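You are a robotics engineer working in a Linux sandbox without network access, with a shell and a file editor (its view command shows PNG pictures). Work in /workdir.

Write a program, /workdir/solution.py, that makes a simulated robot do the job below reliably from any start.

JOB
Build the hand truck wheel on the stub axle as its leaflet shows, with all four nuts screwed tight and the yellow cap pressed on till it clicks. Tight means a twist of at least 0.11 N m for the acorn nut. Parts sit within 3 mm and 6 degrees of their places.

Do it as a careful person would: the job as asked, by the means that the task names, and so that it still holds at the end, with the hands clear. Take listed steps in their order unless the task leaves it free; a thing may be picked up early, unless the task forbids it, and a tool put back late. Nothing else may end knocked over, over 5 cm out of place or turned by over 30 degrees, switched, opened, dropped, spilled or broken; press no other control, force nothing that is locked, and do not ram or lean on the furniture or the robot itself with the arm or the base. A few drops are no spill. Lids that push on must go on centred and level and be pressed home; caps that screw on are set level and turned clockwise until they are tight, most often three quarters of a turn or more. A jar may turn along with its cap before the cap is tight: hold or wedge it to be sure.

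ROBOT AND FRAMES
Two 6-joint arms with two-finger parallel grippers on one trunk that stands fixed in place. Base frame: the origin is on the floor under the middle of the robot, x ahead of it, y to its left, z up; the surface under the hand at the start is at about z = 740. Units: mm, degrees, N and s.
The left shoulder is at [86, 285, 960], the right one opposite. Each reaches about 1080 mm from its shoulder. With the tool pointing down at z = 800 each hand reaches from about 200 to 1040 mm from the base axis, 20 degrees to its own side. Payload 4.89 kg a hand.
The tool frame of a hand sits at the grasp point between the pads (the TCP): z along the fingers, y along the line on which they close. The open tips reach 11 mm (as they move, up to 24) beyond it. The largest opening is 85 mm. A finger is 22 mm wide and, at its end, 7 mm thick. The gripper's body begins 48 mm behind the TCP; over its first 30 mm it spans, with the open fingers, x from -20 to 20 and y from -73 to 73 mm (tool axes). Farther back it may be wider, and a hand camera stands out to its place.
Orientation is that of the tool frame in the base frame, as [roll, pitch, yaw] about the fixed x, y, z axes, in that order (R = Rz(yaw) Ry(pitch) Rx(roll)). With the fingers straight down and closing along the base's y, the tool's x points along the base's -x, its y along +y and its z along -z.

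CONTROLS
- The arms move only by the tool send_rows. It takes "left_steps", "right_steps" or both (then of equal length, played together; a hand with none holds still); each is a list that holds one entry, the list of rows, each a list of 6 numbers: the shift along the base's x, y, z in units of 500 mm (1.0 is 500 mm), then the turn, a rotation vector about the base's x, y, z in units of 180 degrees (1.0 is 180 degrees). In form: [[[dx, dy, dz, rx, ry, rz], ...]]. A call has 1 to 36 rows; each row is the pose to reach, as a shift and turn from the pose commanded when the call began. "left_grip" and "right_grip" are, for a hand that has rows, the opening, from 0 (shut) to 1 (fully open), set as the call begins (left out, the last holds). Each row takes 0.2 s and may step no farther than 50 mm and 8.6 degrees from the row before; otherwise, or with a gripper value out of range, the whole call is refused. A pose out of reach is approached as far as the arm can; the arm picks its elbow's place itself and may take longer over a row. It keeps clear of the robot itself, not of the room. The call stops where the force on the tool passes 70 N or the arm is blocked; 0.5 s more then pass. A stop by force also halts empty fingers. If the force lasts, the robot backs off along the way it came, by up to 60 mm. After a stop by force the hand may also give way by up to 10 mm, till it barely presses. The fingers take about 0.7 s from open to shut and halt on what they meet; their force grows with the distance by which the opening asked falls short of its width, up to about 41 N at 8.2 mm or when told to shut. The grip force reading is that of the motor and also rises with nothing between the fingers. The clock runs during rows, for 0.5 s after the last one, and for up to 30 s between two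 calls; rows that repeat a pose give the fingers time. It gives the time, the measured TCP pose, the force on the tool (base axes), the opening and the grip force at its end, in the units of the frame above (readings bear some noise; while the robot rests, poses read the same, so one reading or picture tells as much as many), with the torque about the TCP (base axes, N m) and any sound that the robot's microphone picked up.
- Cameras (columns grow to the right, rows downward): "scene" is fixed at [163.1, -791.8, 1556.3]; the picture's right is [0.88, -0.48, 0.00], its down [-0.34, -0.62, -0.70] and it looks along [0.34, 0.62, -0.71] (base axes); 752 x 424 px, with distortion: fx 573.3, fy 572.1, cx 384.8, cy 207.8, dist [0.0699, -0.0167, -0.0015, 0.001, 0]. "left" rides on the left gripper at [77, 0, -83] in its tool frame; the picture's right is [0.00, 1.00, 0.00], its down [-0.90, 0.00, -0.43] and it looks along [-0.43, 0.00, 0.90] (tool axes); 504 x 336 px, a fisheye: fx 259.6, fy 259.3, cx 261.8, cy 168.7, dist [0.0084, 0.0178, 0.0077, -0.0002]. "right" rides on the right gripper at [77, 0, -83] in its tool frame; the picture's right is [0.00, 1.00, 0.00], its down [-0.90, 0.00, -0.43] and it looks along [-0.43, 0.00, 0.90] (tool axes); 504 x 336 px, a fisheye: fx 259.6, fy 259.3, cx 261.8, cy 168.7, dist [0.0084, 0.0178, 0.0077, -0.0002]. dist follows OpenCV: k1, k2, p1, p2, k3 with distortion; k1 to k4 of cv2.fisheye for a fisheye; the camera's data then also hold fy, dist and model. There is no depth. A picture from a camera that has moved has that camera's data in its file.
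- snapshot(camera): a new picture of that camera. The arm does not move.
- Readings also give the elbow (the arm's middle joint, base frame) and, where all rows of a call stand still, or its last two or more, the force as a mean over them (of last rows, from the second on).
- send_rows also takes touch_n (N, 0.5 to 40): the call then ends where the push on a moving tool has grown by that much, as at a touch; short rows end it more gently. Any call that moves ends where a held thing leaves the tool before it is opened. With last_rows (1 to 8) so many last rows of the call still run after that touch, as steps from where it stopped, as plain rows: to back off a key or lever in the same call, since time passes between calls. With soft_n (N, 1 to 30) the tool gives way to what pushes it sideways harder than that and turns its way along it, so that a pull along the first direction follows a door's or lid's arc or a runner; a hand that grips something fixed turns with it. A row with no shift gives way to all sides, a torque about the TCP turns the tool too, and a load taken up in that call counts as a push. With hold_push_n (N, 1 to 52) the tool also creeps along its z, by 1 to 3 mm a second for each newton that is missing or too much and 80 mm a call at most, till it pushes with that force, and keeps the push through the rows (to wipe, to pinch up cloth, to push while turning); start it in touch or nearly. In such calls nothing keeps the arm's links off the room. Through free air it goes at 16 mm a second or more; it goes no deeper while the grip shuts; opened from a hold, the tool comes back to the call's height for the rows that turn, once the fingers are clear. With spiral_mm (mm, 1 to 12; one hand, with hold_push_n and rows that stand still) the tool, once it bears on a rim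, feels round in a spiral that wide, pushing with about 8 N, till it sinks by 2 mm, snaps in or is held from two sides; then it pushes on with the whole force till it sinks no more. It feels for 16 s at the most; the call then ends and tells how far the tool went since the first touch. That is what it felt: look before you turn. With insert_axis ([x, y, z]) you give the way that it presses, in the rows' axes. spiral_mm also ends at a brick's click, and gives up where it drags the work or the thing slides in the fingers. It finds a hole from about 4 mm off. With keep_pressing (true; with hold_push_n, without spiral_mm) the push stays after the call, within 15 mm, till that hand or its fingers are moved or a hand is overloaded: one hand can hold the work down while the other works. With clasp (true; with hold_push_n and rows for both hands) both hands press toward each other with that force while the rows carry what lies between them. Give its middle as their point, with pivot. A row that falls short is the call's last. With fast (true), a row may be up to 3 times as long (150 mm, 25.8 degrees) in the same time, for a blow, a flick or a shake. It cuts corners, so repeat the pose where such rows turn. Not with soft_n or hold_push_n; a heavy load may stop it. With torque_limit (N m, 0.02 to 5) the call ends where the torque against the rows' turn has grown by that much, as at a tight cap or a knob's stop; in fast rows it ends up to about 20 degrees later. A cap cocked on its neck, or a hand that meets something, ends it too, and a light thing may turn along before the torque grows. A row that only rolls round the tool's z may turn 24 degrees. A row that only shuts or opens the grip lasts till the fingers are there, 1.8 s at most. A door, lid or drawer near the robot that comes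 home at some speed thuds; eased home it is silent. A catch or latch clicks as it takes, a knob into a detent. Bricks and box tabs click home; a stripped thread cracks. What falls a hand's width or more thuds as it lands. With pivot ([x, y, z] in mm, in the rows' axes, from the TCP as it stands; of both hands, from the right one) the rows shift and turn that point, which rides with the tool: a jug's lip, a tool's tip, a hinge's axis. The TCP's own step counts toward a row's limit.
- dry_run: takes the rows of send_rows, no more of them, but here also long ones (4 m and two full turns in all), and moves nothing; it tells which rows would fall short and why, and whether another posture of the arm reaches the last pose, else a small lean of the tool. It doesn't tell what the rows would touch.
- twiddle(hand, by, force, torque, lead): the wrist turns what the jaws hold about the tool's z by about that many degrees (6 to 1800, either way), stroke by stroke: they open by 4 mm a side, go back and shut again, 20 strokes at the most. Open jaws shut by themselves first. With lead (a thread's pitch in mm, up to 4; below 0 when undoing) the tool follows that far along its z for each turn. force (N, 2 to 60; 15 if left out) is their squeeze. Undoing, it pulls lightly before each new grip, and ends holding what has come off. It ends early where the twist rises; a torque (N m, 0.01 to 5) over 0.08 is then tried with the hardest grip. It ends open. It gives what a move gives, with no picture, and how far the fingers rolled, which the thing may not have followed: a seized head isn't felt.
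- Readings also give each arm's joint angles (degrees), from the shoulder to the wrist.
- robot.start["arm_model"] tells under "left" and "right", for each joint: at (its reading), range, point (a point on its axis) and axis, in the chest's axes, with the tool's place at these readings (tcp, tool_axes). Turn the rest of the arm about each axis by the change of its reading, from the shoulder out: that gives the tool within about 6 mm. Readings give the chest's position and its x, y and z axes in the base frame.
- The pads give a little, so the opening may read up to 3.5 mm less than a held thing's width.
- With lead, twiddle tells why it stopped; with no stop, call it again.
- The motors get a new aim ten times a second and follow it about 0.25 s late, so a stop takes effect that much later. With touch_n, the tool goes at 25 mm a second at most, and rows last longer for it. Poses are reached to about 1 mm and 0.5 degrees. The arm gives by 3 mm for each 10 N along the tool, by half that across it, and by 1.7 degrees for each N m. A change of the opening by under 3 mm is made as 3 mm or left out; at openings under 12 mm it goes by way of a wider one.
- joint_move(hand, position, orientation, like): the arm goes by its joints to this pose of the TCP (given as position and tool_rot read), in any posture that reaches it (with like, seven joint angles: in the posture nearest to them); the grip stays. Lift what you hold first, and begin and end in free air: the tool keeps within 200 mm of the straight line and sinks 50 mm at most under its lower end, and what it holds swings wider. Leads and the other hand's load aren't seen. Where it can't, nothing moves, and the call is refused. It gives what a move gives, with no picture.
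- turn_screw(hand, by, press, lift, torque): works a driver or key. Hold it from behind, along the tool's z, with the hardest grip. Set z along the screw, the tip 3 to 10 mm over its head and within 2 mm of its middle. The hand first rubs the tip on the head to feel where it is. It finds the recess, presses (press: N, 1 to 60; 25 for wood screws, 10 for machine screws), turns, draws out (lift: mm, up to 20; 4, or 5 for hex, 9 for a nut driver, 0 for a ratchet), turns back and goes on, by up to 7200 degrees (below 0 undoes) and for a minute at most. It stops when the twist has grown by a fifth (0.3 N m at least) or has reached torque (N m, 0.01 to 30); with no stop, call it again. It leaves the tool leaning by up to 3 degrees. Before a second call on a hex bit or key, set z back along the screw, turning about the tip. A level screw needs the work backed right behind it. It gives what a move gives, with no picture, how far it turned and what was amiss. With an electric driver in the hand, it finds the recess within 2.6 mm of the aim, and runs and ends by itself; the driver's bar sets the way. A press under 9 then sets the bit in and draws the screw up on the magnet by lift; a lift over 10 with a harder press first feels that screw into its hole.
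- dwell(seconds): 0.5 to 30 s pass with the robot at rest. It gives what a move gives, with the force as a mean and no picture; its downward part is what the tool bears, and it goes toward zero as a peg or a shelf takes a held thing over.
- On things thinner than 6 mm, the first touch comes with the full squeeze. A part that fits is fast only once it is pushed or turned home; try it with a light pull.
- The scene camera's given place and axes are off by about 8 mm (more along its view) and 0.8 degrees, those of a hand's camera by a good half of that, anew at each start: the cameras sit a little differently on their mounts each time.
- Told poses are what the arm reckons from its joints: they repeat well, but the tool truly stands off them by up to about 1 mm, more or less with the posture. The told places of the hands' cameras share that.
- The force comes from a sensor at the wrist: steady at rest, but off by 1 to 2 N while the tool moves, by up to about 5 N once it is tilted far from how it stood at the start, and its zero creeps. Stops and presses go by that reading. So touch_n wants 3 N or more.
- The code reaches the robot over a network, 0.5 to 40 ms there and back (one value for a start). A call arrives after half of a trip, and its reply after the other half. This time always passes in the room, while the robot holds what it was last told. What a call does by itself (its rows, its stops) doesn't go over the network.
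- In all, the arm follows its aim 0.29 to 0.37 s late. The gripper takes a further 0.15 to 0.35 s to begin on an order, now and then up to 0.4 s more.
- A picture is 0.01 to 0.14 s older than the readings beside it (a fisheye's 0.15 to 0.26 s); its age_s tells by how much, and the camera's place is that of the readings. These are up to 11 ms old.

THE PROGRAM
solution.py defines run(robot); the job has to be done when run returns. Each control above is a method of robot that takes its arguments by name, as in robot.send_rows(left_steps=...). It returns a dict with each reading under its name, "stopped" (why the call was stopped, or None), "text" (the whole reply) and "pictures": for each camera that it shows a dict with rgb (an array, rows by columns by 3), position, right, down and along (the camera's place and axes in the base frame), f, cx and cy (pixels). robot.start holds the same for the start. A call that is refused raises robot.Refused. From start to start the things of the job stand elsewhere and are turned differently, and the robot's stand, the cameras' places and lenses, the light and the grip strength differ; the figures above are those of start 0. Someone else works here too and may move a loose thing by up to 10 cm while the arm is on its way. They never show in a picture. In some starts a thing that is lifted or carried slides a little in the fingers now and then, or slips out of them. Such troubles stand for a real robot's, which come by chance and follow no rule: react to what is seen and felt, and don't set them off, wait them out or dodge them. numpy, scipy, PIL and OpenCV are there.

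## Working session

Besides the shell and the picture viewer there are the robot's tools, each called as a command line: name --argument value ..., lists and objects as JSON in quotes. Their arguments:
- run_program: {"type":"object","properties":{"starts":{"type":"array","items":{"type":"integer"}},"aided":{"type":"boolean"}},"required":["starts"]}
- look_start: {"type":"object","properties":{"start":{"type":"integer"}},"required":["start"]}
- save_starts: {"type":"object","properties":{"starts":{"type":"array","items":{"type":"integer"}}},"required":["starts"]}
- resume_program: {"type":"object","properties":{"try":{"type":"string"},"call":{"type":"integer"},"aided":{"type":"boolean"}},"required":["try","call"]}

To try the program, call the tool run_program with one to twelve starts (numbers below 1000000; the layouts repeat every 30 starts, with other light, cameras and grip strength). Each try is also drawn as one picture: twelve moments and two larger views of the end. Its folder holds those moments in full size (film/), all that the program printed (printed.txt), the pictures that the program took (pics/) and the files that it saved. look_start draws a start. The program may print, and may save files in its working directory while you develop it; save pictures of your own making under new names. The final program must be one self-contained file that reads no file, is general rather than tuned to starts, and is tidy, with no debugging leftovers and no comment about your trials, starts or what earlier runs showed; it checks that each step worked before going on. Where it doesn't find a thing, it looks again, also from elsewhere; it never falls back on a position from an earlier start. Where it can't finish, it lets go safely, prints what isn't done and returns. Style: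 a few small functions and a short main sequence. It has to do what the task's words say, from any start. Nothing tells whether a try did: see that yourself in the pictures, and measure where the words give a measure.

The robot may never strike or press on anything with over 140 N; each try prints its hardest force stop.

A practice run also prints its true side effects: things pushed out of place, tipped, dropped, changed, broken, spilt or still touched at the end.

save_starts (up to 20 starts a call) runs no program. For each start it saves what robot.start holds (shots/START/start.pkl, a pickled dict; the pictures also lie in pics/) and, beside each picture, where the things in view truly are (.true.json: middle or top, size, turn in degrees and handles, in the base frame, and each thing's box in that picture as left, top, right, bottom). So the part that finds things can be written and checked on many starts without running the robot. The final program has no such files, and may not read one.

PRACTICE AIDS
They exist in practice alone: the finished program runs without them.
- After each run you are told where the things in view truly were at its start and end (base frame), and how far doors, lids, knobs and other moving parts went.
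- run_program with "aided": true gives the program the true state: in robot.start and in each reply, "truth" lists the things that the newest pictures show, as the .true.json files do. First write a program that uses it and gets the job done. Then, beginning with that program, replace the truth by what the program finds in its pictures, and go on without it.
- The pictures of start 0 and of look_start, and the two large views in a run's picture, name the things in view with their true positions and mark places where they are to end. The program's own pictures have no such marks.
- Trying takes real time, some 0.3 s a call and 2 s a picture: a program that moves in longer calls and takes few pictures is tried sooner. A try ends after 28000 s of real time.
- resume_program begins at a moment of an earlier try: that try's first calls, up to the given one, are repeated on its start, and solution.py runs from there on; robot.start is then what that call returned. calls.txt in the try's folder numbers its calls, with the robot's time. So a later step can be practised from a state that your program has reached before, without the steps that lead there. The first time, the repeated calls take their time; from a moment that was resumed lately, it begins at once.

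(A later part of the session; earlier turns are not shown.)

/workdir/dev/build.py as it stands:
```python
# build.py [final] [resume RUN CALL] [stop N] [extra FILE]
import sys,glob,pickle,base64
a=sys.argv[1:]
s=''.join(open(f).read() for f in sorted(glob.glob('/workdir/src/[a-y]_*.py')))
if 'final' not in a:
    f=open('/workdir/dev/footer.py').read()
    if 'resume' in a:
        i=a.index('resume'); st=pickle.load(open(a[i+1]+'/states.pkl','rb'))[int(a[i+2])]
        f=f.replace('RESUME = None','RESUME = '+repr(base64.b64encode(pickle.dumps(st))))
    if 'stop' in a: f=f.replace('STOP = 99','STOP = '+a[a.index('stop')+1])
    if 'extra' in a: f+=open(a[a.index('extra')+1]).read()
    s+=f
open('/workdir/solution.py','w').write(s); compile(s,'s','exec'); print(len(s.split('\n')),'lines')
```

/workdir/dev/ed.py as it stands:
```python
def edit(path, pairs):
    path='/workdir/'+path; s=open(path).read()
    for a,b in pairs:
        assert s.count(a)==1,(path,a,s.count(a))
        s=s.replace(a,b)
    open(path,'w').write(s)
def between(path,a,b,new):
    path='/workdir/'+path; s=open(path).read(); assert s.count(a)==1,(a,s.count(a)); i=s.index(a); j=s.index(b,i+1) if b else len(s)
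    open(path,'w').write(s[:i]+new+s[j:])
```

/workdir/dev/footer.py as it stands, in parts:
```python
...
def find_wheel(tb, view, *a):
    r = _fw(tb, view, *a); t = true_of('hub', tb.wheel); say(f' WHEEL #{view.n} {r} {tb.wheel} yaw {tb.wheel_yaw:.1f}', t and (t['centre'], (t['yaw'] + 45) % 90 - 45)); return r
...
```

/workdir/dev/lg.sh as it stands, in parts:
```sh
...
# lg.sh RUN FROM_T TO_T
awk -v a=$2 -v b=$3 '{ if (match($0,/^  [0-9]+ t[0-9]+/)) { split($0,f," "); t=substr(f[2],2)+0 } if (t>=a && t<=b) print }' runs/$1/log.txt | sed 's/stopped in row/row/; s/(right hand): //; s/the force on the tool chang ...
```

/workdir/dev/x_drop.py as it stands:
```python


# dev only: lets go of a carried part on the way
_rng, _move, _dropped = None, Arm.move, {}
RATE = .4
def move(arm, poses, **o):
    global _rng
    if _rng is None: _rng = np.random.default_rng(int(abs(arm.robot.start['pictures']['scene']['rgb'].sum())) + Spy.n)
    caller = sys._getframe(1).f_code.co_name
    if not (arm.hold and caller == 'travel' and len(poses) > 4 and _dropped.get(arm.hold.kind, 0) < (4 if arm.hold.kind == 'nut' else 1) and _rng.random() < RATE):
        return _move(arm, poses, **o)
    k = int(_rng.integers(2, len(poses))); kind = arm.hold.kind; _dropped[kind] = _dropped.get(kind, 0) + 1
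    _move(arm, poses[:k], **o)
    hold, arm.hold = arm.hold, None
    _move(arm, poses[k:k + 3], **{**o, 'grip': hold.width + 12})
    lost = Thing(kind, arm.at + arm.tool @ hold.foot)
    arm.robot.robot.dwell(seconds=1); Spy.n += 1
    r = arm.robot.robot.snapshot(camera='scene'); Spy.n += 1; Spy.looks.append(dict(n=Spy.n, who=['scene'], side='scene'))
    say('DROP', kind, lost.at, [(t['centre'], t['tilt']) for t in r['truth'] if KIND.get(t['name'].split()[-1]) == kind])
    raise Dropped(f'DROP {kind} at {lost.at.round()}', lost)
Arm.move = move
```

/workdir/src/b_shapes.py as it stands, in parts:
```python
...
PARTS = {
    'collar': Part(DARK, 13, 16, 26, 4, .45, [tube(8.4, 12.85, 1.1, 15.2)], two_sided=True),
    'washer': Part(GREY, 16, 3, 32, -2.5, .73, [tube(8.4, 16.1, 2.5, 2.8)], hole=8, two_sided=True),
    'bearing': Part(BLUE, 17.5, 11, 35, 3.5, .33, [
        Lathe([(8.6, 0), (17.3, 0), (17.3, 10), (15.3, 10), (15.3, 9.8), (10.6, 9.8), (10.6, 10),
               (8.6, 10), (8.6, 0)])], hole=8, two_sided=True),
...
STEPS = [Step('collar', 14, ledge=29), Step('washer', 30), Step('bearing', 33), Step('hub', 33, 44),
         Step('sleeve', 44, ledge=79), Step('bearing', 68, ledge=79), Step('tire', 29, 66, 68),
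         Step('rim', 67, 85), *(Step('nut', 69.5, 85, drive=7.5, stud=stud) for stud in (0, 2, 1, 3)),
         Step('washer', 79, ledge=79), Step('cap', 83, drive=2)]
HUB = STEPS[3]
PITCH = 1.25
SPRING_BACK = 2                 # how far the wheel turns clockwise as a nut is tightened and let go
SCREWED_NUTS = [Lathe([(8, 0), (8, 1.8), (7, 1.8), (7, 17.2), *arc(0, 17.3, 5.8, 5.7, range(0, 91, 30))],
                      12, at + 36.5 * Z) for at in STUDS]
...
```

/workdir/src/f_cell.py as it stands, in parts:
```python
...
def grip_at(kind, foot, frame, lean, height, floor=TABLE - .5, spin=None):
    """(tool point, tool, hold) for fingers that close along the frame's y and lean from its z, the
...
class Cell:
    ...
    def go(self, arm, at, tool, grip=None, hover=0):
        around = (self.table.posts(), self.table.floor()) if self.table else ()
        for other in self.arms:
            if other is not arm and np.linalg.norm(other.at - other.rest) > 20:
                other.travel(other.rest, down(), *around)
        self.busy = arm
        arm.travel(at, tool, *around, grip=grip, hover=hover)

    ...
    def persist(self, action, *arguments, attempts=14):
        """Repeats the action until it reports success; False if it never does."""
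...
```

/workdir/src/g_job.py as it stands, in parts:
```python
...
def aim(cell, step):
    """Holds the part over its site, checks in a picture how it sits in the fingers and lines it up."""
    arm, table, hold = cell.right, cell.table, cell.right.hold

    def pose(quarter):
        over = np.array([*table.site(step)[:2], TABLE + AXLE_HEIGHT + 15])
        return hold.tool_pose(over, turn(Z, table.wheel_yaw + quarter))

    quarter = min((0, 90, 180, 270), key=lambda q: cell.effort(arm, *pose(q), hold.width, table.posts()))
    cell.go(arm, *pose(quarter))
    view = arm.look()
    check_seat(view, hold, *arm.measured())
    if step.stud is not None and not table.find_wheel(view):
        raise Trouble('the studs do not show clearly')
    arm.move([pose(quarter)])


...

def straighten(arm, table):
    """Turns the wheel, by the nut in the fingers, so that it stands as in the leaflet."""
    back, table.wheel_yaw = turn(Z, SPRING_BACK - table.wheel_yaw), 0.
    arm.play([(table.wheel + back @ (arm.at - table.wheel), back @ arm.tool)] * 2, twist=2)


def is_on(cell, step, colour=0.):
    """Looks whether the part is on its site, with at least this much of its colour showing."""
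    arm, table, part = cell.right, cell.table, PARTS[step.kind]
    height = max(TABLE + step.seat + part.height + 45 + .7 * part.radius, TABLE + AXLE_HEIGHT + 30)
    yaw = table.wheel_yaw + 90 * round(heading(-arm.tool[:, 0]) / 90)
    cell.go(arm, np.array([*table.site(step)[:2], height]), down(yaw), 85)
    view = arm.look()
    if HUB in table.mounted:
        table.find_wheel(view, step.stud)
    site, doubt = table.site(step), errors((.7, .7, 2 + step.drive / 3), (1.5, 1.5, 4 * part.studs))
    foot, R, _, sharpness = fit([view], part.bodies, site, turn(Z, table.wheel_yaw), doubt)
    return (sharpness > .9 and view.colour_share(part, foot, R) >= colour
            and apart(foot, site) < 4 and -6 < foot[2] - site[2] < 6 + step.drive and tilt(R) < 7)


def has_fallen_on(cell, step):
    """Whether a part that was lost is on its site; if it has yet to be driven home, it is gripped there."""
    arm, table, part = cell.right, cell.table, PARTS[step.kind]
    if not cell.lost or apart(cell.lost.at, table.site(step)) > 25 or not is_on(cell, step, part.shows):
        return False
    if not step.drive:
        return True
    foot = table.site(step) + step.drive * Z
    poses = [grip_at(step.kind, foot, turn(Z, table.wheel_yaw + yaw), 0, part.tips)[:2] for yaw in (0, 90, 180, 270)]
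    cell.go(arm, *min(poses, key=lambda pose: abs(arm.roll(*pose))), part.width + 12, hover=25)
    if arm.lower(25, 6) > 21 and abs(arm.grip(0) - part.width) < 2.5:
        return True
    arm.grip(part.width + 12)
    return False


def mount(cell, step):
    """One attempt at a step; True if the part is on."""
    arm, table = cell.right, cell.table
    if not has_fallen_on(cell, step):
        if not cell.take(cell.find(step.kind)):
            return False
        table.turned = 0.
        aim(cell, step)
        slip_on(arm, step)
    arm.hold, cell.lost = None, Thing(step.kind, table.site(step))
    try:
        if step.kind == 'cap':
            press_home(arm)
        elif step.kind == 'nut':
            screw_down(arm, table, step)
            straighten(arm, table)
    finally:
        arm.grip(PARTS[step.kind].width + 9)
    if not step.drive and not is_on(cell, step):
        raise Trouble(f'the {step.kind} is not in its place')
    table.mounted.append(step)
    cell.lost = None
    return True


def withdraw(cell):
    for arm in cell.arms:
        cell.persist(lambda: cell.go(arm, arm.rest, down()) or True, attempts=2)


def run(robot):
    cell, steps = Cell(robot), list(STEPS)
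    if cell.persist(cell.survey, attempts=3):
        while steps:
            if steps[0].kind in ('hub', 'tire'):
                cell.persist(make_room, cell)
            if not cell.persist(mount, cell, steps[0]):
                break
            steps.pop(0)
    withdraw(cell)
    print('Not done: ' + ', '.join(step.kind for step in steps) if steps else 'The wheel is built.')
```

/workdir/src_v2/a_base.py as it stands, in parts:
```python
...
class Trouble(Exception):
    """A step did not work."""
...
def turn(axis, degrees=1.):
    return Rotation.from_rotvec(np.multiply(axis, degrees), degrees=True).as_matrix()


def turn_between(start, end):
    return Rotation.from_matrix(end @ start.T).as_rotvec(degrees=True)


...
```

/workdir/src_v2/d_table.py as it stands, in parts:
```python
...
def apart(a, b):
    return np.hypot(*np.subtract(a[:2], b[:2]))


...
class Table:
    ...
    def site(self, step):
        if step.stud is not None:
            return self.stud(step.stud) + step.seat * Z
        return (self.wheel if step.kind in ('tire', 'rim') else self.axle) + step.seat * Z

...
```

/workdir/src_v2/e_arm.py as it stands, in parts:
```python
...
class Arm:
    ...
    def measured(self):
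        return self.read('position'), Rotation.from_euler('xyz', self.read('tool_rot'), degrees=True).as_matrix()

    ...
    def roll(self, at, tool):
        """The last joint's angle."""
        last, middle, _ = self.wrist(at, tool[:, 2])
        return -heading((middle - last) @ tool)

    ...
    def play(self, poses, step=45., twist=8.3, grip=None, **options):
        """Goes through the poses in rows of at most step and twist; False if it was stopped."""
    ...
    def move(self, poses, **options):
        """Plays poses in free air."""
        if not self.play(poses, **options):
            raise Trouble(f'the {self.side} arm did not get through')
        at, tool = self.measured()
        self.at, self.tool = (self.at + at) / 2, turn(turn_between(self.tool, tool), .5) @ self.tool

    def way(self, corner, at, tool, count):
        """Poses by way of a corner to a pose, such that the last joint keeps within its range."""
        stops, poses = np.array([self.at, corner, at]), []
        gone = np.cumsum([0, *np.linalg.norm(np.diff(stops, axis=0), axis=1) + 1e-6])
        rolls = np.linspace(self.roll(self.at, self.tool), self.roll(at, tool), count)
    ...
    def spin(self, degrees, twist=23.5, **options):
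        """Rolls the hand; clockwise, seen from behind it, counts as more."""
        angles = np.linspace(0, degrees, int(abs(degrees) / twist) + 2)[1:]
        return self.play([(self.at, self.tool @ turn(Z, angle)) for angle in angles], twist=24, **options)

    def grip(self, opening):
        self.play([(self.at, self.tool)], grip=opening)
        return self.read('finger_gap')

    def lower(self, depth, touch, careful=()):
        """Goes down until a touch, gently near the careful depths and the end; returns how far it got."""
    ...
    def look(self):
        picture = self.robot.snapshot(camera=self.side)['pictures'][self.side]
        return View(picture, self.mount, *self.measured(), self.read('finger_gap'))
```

```bash
cd /workdir; sed -n 494,650p runs/021_start34/log.txt | sed 's/stopped in row/row/; s/(right hand): //; s/the force on the tool changed by as much as/TOUCH/; s/the torque grew by the amount asked.*/TORQUE/; s/np.float64//g; s/array//g' | cut -c1-170 | tail -90
```

```text
  573 t906 r screw_down.spin 13  p[ 638.7 -228.6  844.9] F[-1.4  0.6  0.3] Tz0.01 gap21.1 q[6, 27, 102, 129, 92, -138]   
  574 t907 r screw_down.grip 1 {'grip': 0} p[ 638.8 -228.7  844.9] F[-1.5  0.2  0.5] Tz0.02 gap13.2 q[6, 27, 102, 129, 92, -138]   
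  575 t910 r screw_down.spin 13 {'torque_limit': 0.08} p[ 638.7 -228.3  844.5] F[-3.1  2.  -0.2] Tz0.04 gap12.7 q[6, 28, 102, 129, 92, 162]   
  576 t912 r screw_down.grip 1 {'grip': 21} p[ 638.7 -228.3  844.5] F[-1.7  0.4  0.1] Tz0.03 gap21.1 q[6, 28, 102, 129, 92, 162]   
  577 t913 r screw_down.screw_down 1  p[ 638.7 -228.3  844.5] F[-1.7  0.4  0.2] Tz0.03 gap21.1 q[6, 28, 102, 129, 92, 162]   
  578 t916 r screw_down.spin 13  p[ 638.9 -228.   845. ] F[-1.4  0.5 -0.1] Tz0.03 gap21.1 q[6, 27, 102, 130, 92, -138]   
  579 t918 r screw_down.grip 1 {'grip': 0} p[ 639.  -228.   845.1] F[-1.4 -0.5  0.1] Tz0.05 gap13.2 q[6, 27, 102, 130, 92, -138]   
  580 t921 r screw_down.spin 13 {'torque_limit': 0.08} p[ 639.2 -227.9  844.7] F[-2.6  1.3  0.4] Tz0.05 gap12.7 q[6, 28, 102, 129, 92, 162]   
  581 t923 r screw_down.grip 1 {'grip': 21} p[ 639.3 -228.   844.6] F[-1.4  0.6  0.1] Tz0.03 gap21.1 q[6, 28, 102, 129, 92, 162]   
  582 t924 r screw_down.screw_down 1  p[ 639.3 -228.   844.6] F[-1.4  0.8  0.2] Tz0.03 gap21.1 q[6, 28, 102, 129, 92, 162]   
  583 t927 r screw_down.spin 13  p[ 639.2 -228.   845.5] F[-2.   0.7 -0.1] Tz0.03 gap21.6 q[6, 28, 102, 129, 92, -138]   
  584 t928 r screw_down.grip 1 {'grip': 0} p[ 639.3 -228.1  845.7] F[-1.6  0.4  0.2] Tz0.03 gap13.2 q[6, 27, 102, 129, 92, -138]   
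  585 t932 r screw_down.spin 13 {'torque_limit': 0.08} p[ 639.  -227.8  845.1] F[-1.4  0.6  0.1] Tz0.05 gap12.7 q[6, 27, 102, 129, 92, 162]   
  586 t933 r screw_down.grip 1 {'grip': 21} p[ 639.  -227.9  845.1] F[-1.3  0.3  0.1] Tz0.03 gap21.6 q[6, 27, 102, 129, 92, 162]   
  587 t934 r screw_down.screw_down 1  p[ 639.  -227.9  845.1] F[-1.4  0.6  0.3] Tz0.03 gap21.6 q[6, 27, 102, 129, 92, 162]   
  588 t938 r screw_down.spin 13  p[ 639.  -227.9  845.4] F[-1.   0.2 -0.2] Tz0.03 gap21.6 q[6, 27, 102, 129, 92, -138]   
  589 t939 r screw_down.grip 1 {'grip': 0} p[ 638.9 -227.9  845.4] F[-1.2  0.4 -0.3] Tz0.02 gap13.2 q[6, 27, 102, 129, 92, -138]   
  590 t942 r screw_down.spin 13 {'torque_limit': 0.08} p[ 638.9 -227.8  845.1] F[-2.   0.6  0.1] Tz0.05 gap12.7 q[6, 27, 102, 129, 92, 162]   
  591 t944 r screw_down.grip 1 {'grip': 21} p[ 638.8 -227.8  845.1] F[-1.6  0.5  0.1] Tz0.03 gap21.6 q[6, 27, 102, 129, 92, 162]   
  592 t945 r screw_down.screw_down 1  p[ 638.8 -227.8  845.1] F[-1.6  0.4  0.3] Tz0.03 gap21.6 q[6, 27, 102, 129, 92, 162]   
  593 t948 r screw_down.spin 13  p[ 638.8 -227.7  845.3] F[-1.3  0.5 -0.3] Tz0.03 gap21.6 q[6, 27, 102, 129, 92, -138]   
  594 t949 r screw_down.grip 1 {'grip': 0} p[ 638.8 -227.7  845.2] F[-1.4  0.5 -0.4] Tz0.02 gap13.2 q[6, 27, 102, 129, 92, -138]   
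  595 t951 r screw_down.spin 3 {'torque_limit': 0.08} p[ 638.4 -228.5  845.2] F[-1.2  0.  -0.2] Tz0.03 gap12.7 q[6, 27, 102, 129, 92, -78]   
  596 t959 r screw_down.spin 36 {'torque_limit': 0.06} p[ 638.5 -228.3  845.1] F[-1.2  0.4 -0.2] Tz0.04 gap12.7 q[6, 27, 102, 129, 92, 132]   
  597 t960 r screw_down.spin 5 {'torque_limit': 0.06} p[ 638.4 -228.3  844.7] F[-2.4  1.2 -0.3] Tz0.05 gap12.7 q[6, 28, 102, 129, 92, 162]   
  598 t962 r screw_down.grip 1 {'grip': 21} p[ 638.6 -228.6  845.1] F[-1.5  0.5 -0.2] Tz0.03 gap21.1 q[6, 27, 102, 129, 92, 162]   
  599 t963 r screw_down.screw_down 1  p[ 638.6 -228.6  845.1] F[-1.3  0.7 -0.2] Tz0.02 gap21.1 q[6, 27, 102, 129, 92, 162]   
  600 t967 r screw_down.spin 13  p[ 638.7 -228.5  845.2] F[-1.5  0.8 -0.2] Tz0.02 gap21.1 q[6, 27, 102, 129, 92, -138]   
  601 t968 r screw_down.grip 1 {'grip': 0} p[ 638.7 -228.4  845.2] F[-1.5  1.1 -0.1] Tz0.02 gap13.2 q[6, 27, 102, 129, 92, -138]   
  602 t971 r screw_down.spin 36 {'torque_limit': 0.06} p[ 638.4 -228.4  845.2] F[-0.4  1.1  0.2] Tz-0.02 gap12.7 q[6, 27, 102, 129, 92, -77] row 13 TORQUE
  603 t972 r tighten.spin 1  p[ 638.2 -228.7  845.2] F[-1.5  0.  -0.3] Tz0.07 gap12.7 q[6, 27, 102, 129, 92, -75]   
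  604 t973 r tighten.spin 1  p[ 638.  -228.8  845.2] F[-2.   0.  -0.1] Tz0.06 gap12.7 q[6, 27, 102, 129, 92, -72]   
  605 t974 r tighten.spin 1  p[ 637.9 -228.7  845.3] F[-2.6 -1.  -0.3] Tz0.08 gap12.7 q[6, 27, 102, 129, 92, -70]   
  606 t975 r tighten.spin 1  p[ 637.7 -229.   845.2] F[-2.2 -0.5 -0.2] Tz0.09 gap12.7 q[6, 27, 102, 129, 92, -68]   
  607 t976 r tighten.spin 1  p[ 637.8 -228.9  845.2] F[-3.7 -2.6 -0.1] Tz0.16 gap13.2 q[6, 27, 102, 129, 92, -65]   
  608 t977 r tighten.spin 1  p[ 637.9 -229.   845.2] F[-3.7 -2.7  0.2] Tz0.19 gap13.2 q[6, 27, 102, 129, 92, -63]   
  609 t978 r tighten.spin 1  p[ 637.6 -229.1  845.1] F[-4.2 -2.5  0.5] Tz0.19 gap13.2 q[6, 27, 102, 129, 92, -60]   
  610 t979 r tighten.spin 1  p[ 637.4 -229.3  845.1] F[-4.4 -2.6  0.8] Tz0.21 gap13.2 q[6, 27, 102, 129, 92, -58]   
  611 t980 r tighten.spin 1  p[ 637.1 -229.5  845. ] F[-4.2 -3.   0.5] Tz0.18 gap13.2 q[6, 27, 102, 129, 92, -56]   
  612 t981 r tighten.spin 1  p[ 637.  -229.5  844.9] F[-7. -3.  1.] Tz0.19 gap13.7 q[6, 27, 102, 129, 92, -53]   
  613 t982 r tighten.spin 1  p[ 637.1 -229.3  845.1] F[-3.8 -2.6  0.5] Tz0.18 gap13.7 q[6, 27, 102, 129, 92, -50]   
  614 t983 r tighten.spin 1  p[ 637.2 -229.4  845. ] F[-4.1 -2.2  0.6] Tz0.18 gap13.9 q[6, 27, 102, 129, 92, -48]   
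  615 t984 r tighten.spin 1  p[ 638.  -228.7  845. ] F[-3.3 -1.1  0. ] Tz0.1 gap13.9 q[6, 27, 102, 129, 92, -50]   
  616 t985 r tighten.spin 1  p[ 637.9 -228.6  845. ] F[-2.1  0.4 -0.3] Tz0.07 gap13.7 q[6, 27, 102, 129, 92, -52]   
 TWIST 1.000 idle 0.028
SCREWED 2186.6111577447246
  617 t987 r mount.straighten 5  p[ 641.2 -226.3  844.9] F[-5.6 -1.  -0.1] Tz0.16 gap13.7 q[6, 28, 101, 129, 92, -60]   
  618 t989 r mount.grip 1 {'grip': 22} p[ 641.2 -226.4  845. ] F[-1.3  0.6 -0.3] Tz0.03 gap22.8 q[6, 28, 101, 129, 92, -60]   
==== mount (Step(kind='washer', seat=79, entry=98, ledge=79, drive=0.0, stud=None),) call 618 t989 washer[ 785. -439.]0.88 collar[ 765. -453.]0.22 collar[415.   1.]0.55 c
EXAMINE washer [ 784.97 -439.23  751.  ] 0.88 for washer
  620 t990 r go.travel 1  p[ 641.3 -225.2  864.2] F[-1.6  0.5 -0.4] Tz0.02 gap22.8 q[7, 26, 101, 127, 92, -60]   
  621 t993 r go.travel 10 {'fast': True, 'grip': 85} p[ 785.2 -439.6  827.2] F[-1.1  0.9  0.2] Tz0.02 gap85.2 q[-12, 42, 81, 122, 90, -12]   
  623 t994 r look_at.spin 4  p[ 785.2 -439.4  827.3] F[-1.4  0.5  0.2] Tz0.04 gap85.2 q[-12, 42, 81, 122, 90, -102]   
 MEASURE #624 merit 25.2 sharp 1.98 washer c[ 779.78 -441.06  755.37] tilt 0.0 yaw -0.0 dir -180 | err [-0.22  0.94  0.37] true tilt 0 yaw -90.0
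 MEASURE #624 merit 12.2 sharp 1.16 nut c[ 776.32 -445.65  755.83] tilt 81.5 yaw -157.7 dir 58 | err [ 136.32 -216.65  -65.17] true tilt 0 yaw -140.0
TAKE washer [ 779.78 -441.06  755.37] aside=False
  626 t998 r go.travel 5 {'fast': True, 'grip': 51} p[ 780.3 -440.8  800.3] F[-1.1  0.5  0.2] Tz0.02 gap51.1 q[-12, 43, 83, 126, 90, -102]   
  627 t1000 r take.lower 7 {'touch_n': 6} p[ 780.4 -440.8  774.9] F[-1.4  0.5  0.4] Tz0.02 gap51.1 q[-12, 45, 83, 128, 90, -102]   
  628 t1002 r take.grip 1 {'grip': 0} p[ 780.4 -440.7  775. ] F[-1.1  0.4  0.7] Tz0.03 gap31.9 q[-12, 45, 83, 128, 90, -102]   
  630 t1006 r go.travel 15  p[ 614.9 -199.8  874.4] F[-1.4  0.4 -0.3] Tz0.02 gap31.9 q[9, 23, 103, 126, 90, -81]   
 FIT aim #631 moved [-0.23  0.04  0.45] turned [ 0.57 -0.14 -0.  ] len 0 sharp 0 washer c[ 614.6  -199.74  855.22] tilt 0.7 yaw 90.0 dir 95 | err [-0.4   0.26  0.22] true
  632 t1007 r mount.aim 1  p[ 615.3 -198.5  873.7] F[-1.   0.1 -0.2] Tz0.03 gap31.9 q[9, 24, 103, 126, 90, -81]   
  633 t1010 r slip_on.lower 12 {'touch_n': 7} p[ 615.4 -198.7  842.2] F[-2.   0.2  3.9] Tz0.04 gap31.9 q[9, 26, 105, 131, 90, -81]   
  634 t1011 r mount.grip 1 {'grip': 41} p[ 615.2 -198.5  841. ] F[-1.2  0.5 -0.1] Tz0.02 gap40.8 q[9, 26, 105, 131, 90, -81]   
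  636 t1012 r go.travel 1  p[ 615.1 -198.5  878.4] F[-1.5  0.5 -0.6] Tz-0.01 gap41.3 q[9, 23, 103, 126, 90, -81]   
  637 t1015 r go.travel 5 {'fast': True, 'grip': 85} p[ 615.1 -199.5  878.7] F[-1.3  0.8 -0.5] Tz0.0 gap84.7 q[9, 23, 103, 126, 90, -81]   
 WHEEL #638 True [ 615.41 -198.66  740.  ] yaw -7.7 ([616.0, -200.0, 799.0], -6.0)
 FIT is_on #638 moved [ 0.25 -0.02  0.65] turned [-0.29 -0.25  0.  ] len 303 sharp 1.89 washer c[ 615.21 -199.24  821.15] tilt 0.4 yaw -7.7 dir -50 | err [-0.79  0.76  0.
==== mount (Step(kind='cap', seat=83, entry=98, ledge=0.0, drive=2, stud=None),) call 638 t1015 collar[415.   1.]0.55 collar[533. -95.]0.28 cap[ 555. -401.]0.98 collar[83
EXAMINE cap [ 554.97 -401.23  751.  ] 0.98 for cap
  640 t1018 r go.travel 9 {'fast': True, 'grip': 85} p[ 554.7 -401.8  826. ] F[-1.1  0.2 -0.1] Tz0.04 gap84.7 q[-14, 17, 123, 140, 90, -14]   
  642 t1019 r look_at.spin 4  p[ 554.7 -401.7  825.9] F[-1.4  0.1  0.1] Tz0.03 gap84.7 q[-14, 17, 123, 140, 90, -104]   
 MEASURE #643 merit 12.8 sharp 1.04 sleeve c[ 552.27 -402.36  753.78] tilt 0.0 yaw -1.2 dir -180 | err [ -62.73 -202.36  -42.22] true tilt 0 yaw 22.0
 MEASURE #643 merit 18.2 sharp 1.88 cap c[ 555.02 -399.35  751.21] tilt 0.0 yaw 0.3 dir -180 | err [0.02 0.65 0.21] true tilt 0 yaw -141.0
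 FIT recognise #643 moved [0.04 0.04 0.  ] turned [0.  0.  0.1] len 288 sharp 1.88 cap c[ 555.06 -399.32  751.  ] tilt 0.0 yaw 0.4 dir -180 | err [0.06 0.68 0.  ] true ti
TAKE cap [ 555.06 -399.32  751.  ] aside=False
  645 t1022 r go.travel 5 {'fast': True, 'grip': 49} p[ 555.1 -399.4  791.8] F[-0.8  0.3 -0.1] Tz0.01 gap48.7 q[-13, 21, 124, 145, 90, -104]   
  646 t1024 r take.lower 7 {'touch_n': 6} p[ 555.3 -399.3  766. ] F[-1.4  0.3  0.1] Tz0.03 gap48.7 q[-13, 25, 125, 150, 90, -104]   
  647 t1026 r take.grip 1 {'grip': 0} p[ 555.3 -399.3  766. ] F[-1.4  0.5  0.2] Tz0.03 gap29.5 q[-13, 25, 125, 150, 90, -104]   
  649 t1030 r go.travel 14  p[ 614.6 -198.8  879.3] F[-1.3 -0.4 -0.6] Tz0.03 gap29.5 q[9, 23, 103, 126, 90, -74]   
 FIT aim #650 moved [ 0.01 -0.26  1.99] turned [ 0.63 -0.07  0.  ] len 0 sharp 0 cap c[ 614.65 -199.16  866.29] tilt 0.8 yaw 82.3 dir 68 | err [-0.35 -0.16  2.29] true ti
  651 t1031 r mount.aim 1  p[ 614.8 -198.9  876.4] F[-1.2 -0.1 -0.2] Tz0.04 gap29.5 q[9, 23, 103, 126, 91, -73]   
  652 t1034 r slip_on.lower 12 {'touch_n': 7} p[ 615.1 -198.8  850.1] F[-0.9  0.2  1.6] Tz0.02 gap29.5 q[9, 26, 104, 129, 90, -73] row 12 TOUCH  
  653 t1035 r press_home.lower 3 {'touch_n': 19} p[ 615.  -199.   848.5] F[-5.4 -0.8 17.3] Tz0.07 gap29.5 q[9, 26, 104, 130, 91, -74]  snap 
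  654 t1037 r mount.grip 1 {'grip': 39} p[ 615.  -199.   848.5] F[-1.4  0.6 -0.1] Tz0.03 gap38.9 q[9, 26, 104, 130, 91, -74]   
==== <lambda> () call 654 t1037 collar[415.   1.]0.55 collar[533. -95.]0.28 collar[832. -94.]0.21
  656 t1040 r go.travel 14 {'fast': True} p[ 450.  -519.5 1099.6] F[-0.7  1.  -0.1] Tz0.02 gap38.9 q[-34, -15, 109, 94, 90, -34]   
==== <lambda> () call 656 t1040 collar[415.   1.]0.55 collar[533. -95.]0.28 collar[832. -94.]0.21
  658 t1042 l go.travel 5 {'fast': True} p[ 450.   519.7 1100. ] F[-1.7  0.1 -0.4] Tz0.03 gap27.1 q[-34, -15, 109, 94, 90, -34]   
!!! The wheel is built.
```

```bash
cd /workdir; cp -r src src_v3; cat > /tmp/e1.py <<'EOF'
import sys; sys.path.insert(0,'dev')
from ed import *
edit('src/e_arm.py',[("""        at, tool = self.measured()
        self.at, self.tool = (self.at + at) / 2, turn(turn_between(self.tool, tool), .5) @ self.tool
""","""        at, tool = self.measured()
        if np.linalg.norm(at - self.at) > 2.5:      # it had given way to a push
            self.at, self.tool = at, tool
            self.play(poses[-1:])
        else:
            self.at, self.tool = (self.at + at) / 2, turn(turn_between(self.tool, tool), .5) @ self.tool
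""")])
edit('src/b_shapes.py',[("HUB = STEPS[3]\n","HUB, RIM = STEPS[3], STEPS[7]\n"),
("SPRING_BACK = 2                 # how far the wheel turns clockwise as a nut is tightened and let go\n","")])
between('src/g_job.py','def straighten(','def is_on(','')
between('src/g_job.py','def has_fallen_on(','def mount(','''def grip_on_site(cell, step):
    """Grips a part that is on its site but not driven home; False if the fingers miss it."""
    arm, table, part = cell.right, cell.table, PARTS[step.kind]
    foot = table.site(step) + step.drive * Z
    poses = [grip_at(step.kind, foot, turn(Z, table.wheel_yaw + yaw), 0, part.tips)[:2] for yaw in (0, 90, 180, 270)]
    cell.go(arm, *min(poses, key=lambda pose: abs(arm.roll(*pose))), part.width + 12, hover=25)
    if arm.lower(25, 6) > 21 and abs(arm.grip(0) - part.width) < 2.5:
        return True
    arm.grip(part.width + 12)
    return False


def has_fallen_on(cell, step):
    """Whether a part that was lost is on its site; if it has yet to be driven home, it is gripped there."""
    return (cell.lost and apart(cell.lost.at, cell.table.site(step)) < 25
            and is_on(cell, step, PARTS[step.kind].shows) and (not step.drive or grip_on_site(cell, step)))


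''')
edit('src/g_job.py',[("""            straighten(arm, table)
""",""),
("def withdraw(cell):",'''def straighten(cell):
    """Turns the wheel by its rim towards the way that it stands in the leaflet; True once it does."""
    if not cell.table.find_wheel(look_down(cell, RIM)):
        raise Trouble('the wheel does not show clearly')
    off = (cell.table.wheel_yaw + 45) % 90 - 45
    if abs(off) > 2 and grip_on_site(cell, RIM):
        cell.right.spin(off, 4, torque_limit=.3)
        cell.right.grip(PARTS['rim'].width + 9)
        cell.table.wheel_yaw -= off
    return abs(off) <= 2


def withdraw(cell):'''),
('''def is_on(cell, step, colour=0.):
    """Looks whether the part is on its site, with at least this much of its colour showing."""
    arm, table, part = cell.right, cell.table, PARTS[step.kind]
''','''def look_down(cell, step):
    arm, table, part = cell.right, cell.table, PARTS[step.kind]
'''),
("""    view = arm.look()
    if HUB in table.mounted:
""",'''    return arm.look()


def is_on(cell, step, colour=0.):
    """Looks whether the part is on its site, with at least this much of its colour showing."""
    view, table, part = look_down(cell, step), cell.table, PARTS[step.kind]
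    if HUB in table.mounted:
'''),
("""            steps.pop(0)
""","""            steps.pop(0)
    if not steps:
        cell.persist(straighten, cell, attempts=4)
""")])
EOF
python3 /tmp/e1.py; cat dev/ed.py; sed -n 95,200p src/g_job.py
```

```text
def edit(path, pairs):
    path='/workdir/'+path; s=open(path).read()
    for a,b in pairs:
        assert s.count(a)==1,(path,a,s.count(a))
        s=s.replace(a,b)
    open(path,'w').write(s)
def between(path,a,b,new):
    path='/workdir/'+path; s=open(path).read(); assert s.count(a)==1,(a,s.count(a)); i=s.index(a); j=s.index(b,i+1) if b else len(s)
    open(path,'w').write(s[:i]+new+s[j:])
            raise Trouble('the nut is not between the fingers')
        stroke = 60 * ((arm.ROLL - start) // 60)
        quick = np.clip(thread - 300 - table.turned, 0, stroke)
        free = ((not quick or arm.spin(quick, torque_limit=.08))
                and (quick == stroke or arm.spin(stroke - quick, 6, torque_limit=.06)))
        tight = not free and tighten(arm, np.mean(idle[-5:]))
        table.turned += arm.roll(arm.at, arm.tool) - start
        if tight and table.turned < thread - 300:
            raise Trouble('the nut binds before it is down')
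        if tight:
            return
    raise Trouble('the nut does not get tight')


def look_down(cell, step):
    arm, table, part = cell.right, cell.table, PARTS[step.kind]
    height = max(TABLE + step.seat + part.height + 45 + .7 * part.radius, TABLE + AXLE_HEIGHT + 30)
    yaw = table.wheel_yaw + 90 * round(heading(-arm.tool[:, 0]) / 90)
    cell.go(arm, np.array([*table.site(step)[:2], height]), down(yaw), 85)
    return arm.look()


def is_on(cell, step, colour=0.):
    """Looks whether the part is on its site, with at least this much of its colour showing."""
    view, table, part = look_down(cell, step), cell.table, PARTS[step.kind]
    if HUB in table.mounted:
        table.find_wheel(view, step.stud)
    site, doubt = table.site(step), errors((.7, .7, 2 + step.drive / 3), (1.5, 1.5, 4 * part.studs))
    foot, R, _, sharpness = fit([view], part.bodies, site, turn(Z, table.wheel_yaw), doubt)
    return (sharpness > .9 and view.colour_share(part, foot, R) >= colour
            and apart(foot, site) < 4 and -6 < foot[2] - site[2] < 6 + step.drive and tilt(R) < 7)


def grip_on_site(cell, step):
    """Grips a part that is on its site but not driven home; False if the fingers miss it."""
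    arm, table, part = cell.right, cell.table, PARTS[step.kind]
    foot = table.site(step) + step.drive * Z
    poses = [grip_at(step.kind, foot, turn(Z, table.wheel_yaw + yaw), 0, part.tips)[:2] for yaw in (0, 90, 180, 270)]
    cell.go(arm, *min(poses, key=lambda pose: abs(arm.roll(*pose))), part.width + 12, hover=25)
    if arm.lower(25, 6) > 21 and abs(arm.grip(0) - part.width) < 2.5:
        return True
    arm.grip(part.width + 12)
    return False


def has_fallen_on(cell, step):
    """Whether a part that was lost is on its site; if it has yet to be driven home, it is gripped there."""
    return (cell.lost and apart(cell.lost.at, cell.table.site(step)) < 25
            and is_on(cell, step, PARTS[step.kind].shows) and (not step.drive or grip_on_site(cell, step)))


def mount(cell, step):
    """One attempt at a step; True if the part is on."""
    arm, table = cell.right, cell.table
    if not has_fallen_on(cell, step):
        if not cell.take(cell.find(step.kind)):
            return False
        table.turned = 0.
        aim(cell, step)
        slip_on(arm, step)
    arm.hold, cell.lost = None, Thing(step.kind, table.site(step))
    try:
        if step.kind == 'cap':
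            press_home(arm)
        elif step.kind == 'nut':
            screw_down(arm, table, step)
    finally:
        arm.grip(PARTS[step.kind].width + 9)
    if not step.drive and not is_on(cell, step):
        raise Trouble(f'the {step.kind} is not in its place')
    table.mounted.append(step)
    cell.lost = None
    return True


def straighten(cell):
    """Turns the wheel by its rim towards the way that it stands in the leaflet; True once it does."""
    if not cell.table.find_wheel(look_down(cell, RIM)):
        raise Trouble('the wheel does not show clearly')
    off = (cell.table.wheel_yaw + 45) % 90 - 45
    if abs(off) > 2 and grip_on_site(cell, RIM):
        cell.right.spin(off, 4, torque_limit=.3)
        cell.right.grip(PARTS['rim'].width + 9)
        cell.table.wheel_yaw -= off
    return abs(off) <= 2


def withdraw(cell):
    for arm in cell.arms:
        cell.persist(lambda: cell.go(arm, arm.rest, down()) or True, attempts=2)


def run(robot):
    cell, steps = Cell(robot), list(STEPS)
    if cell.persist(cell.survey, attempts=3):
        while steps:
            if steps[0].kind in ('hub', 'tire'):
                cell.persist(make_room, cell)
            if not cell.persist(mount, cell, steps[0]):
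                break
            steps.pop(0)
    if not steps:
        cell.persist(straighten, cell, attempts=4)
    withdraw(cell)
    print('Not done: ' + ', '.join(step.kind for step in steps) if steps else 'The wheel is built.')
```

```bash
cd /workdir; python3 dev/build.py extra dev/x_drop.py; grep -h "slipped" runs/0{14,15,16,17,18,19,20,21}_*/log.txt | sort | uniq -c
```

```text
1393 lines
      5 !!! the bearing slipped out of the fingers
      2 !!! the cap slipped out of the fingers
     12 !!! the nut slipped out of the fingers
      2 !!! the sleeve slipped out of the fingers
      3 !!! the tire slipped out of the fingers
      1 !!! the washer slipped out of the fingers
```

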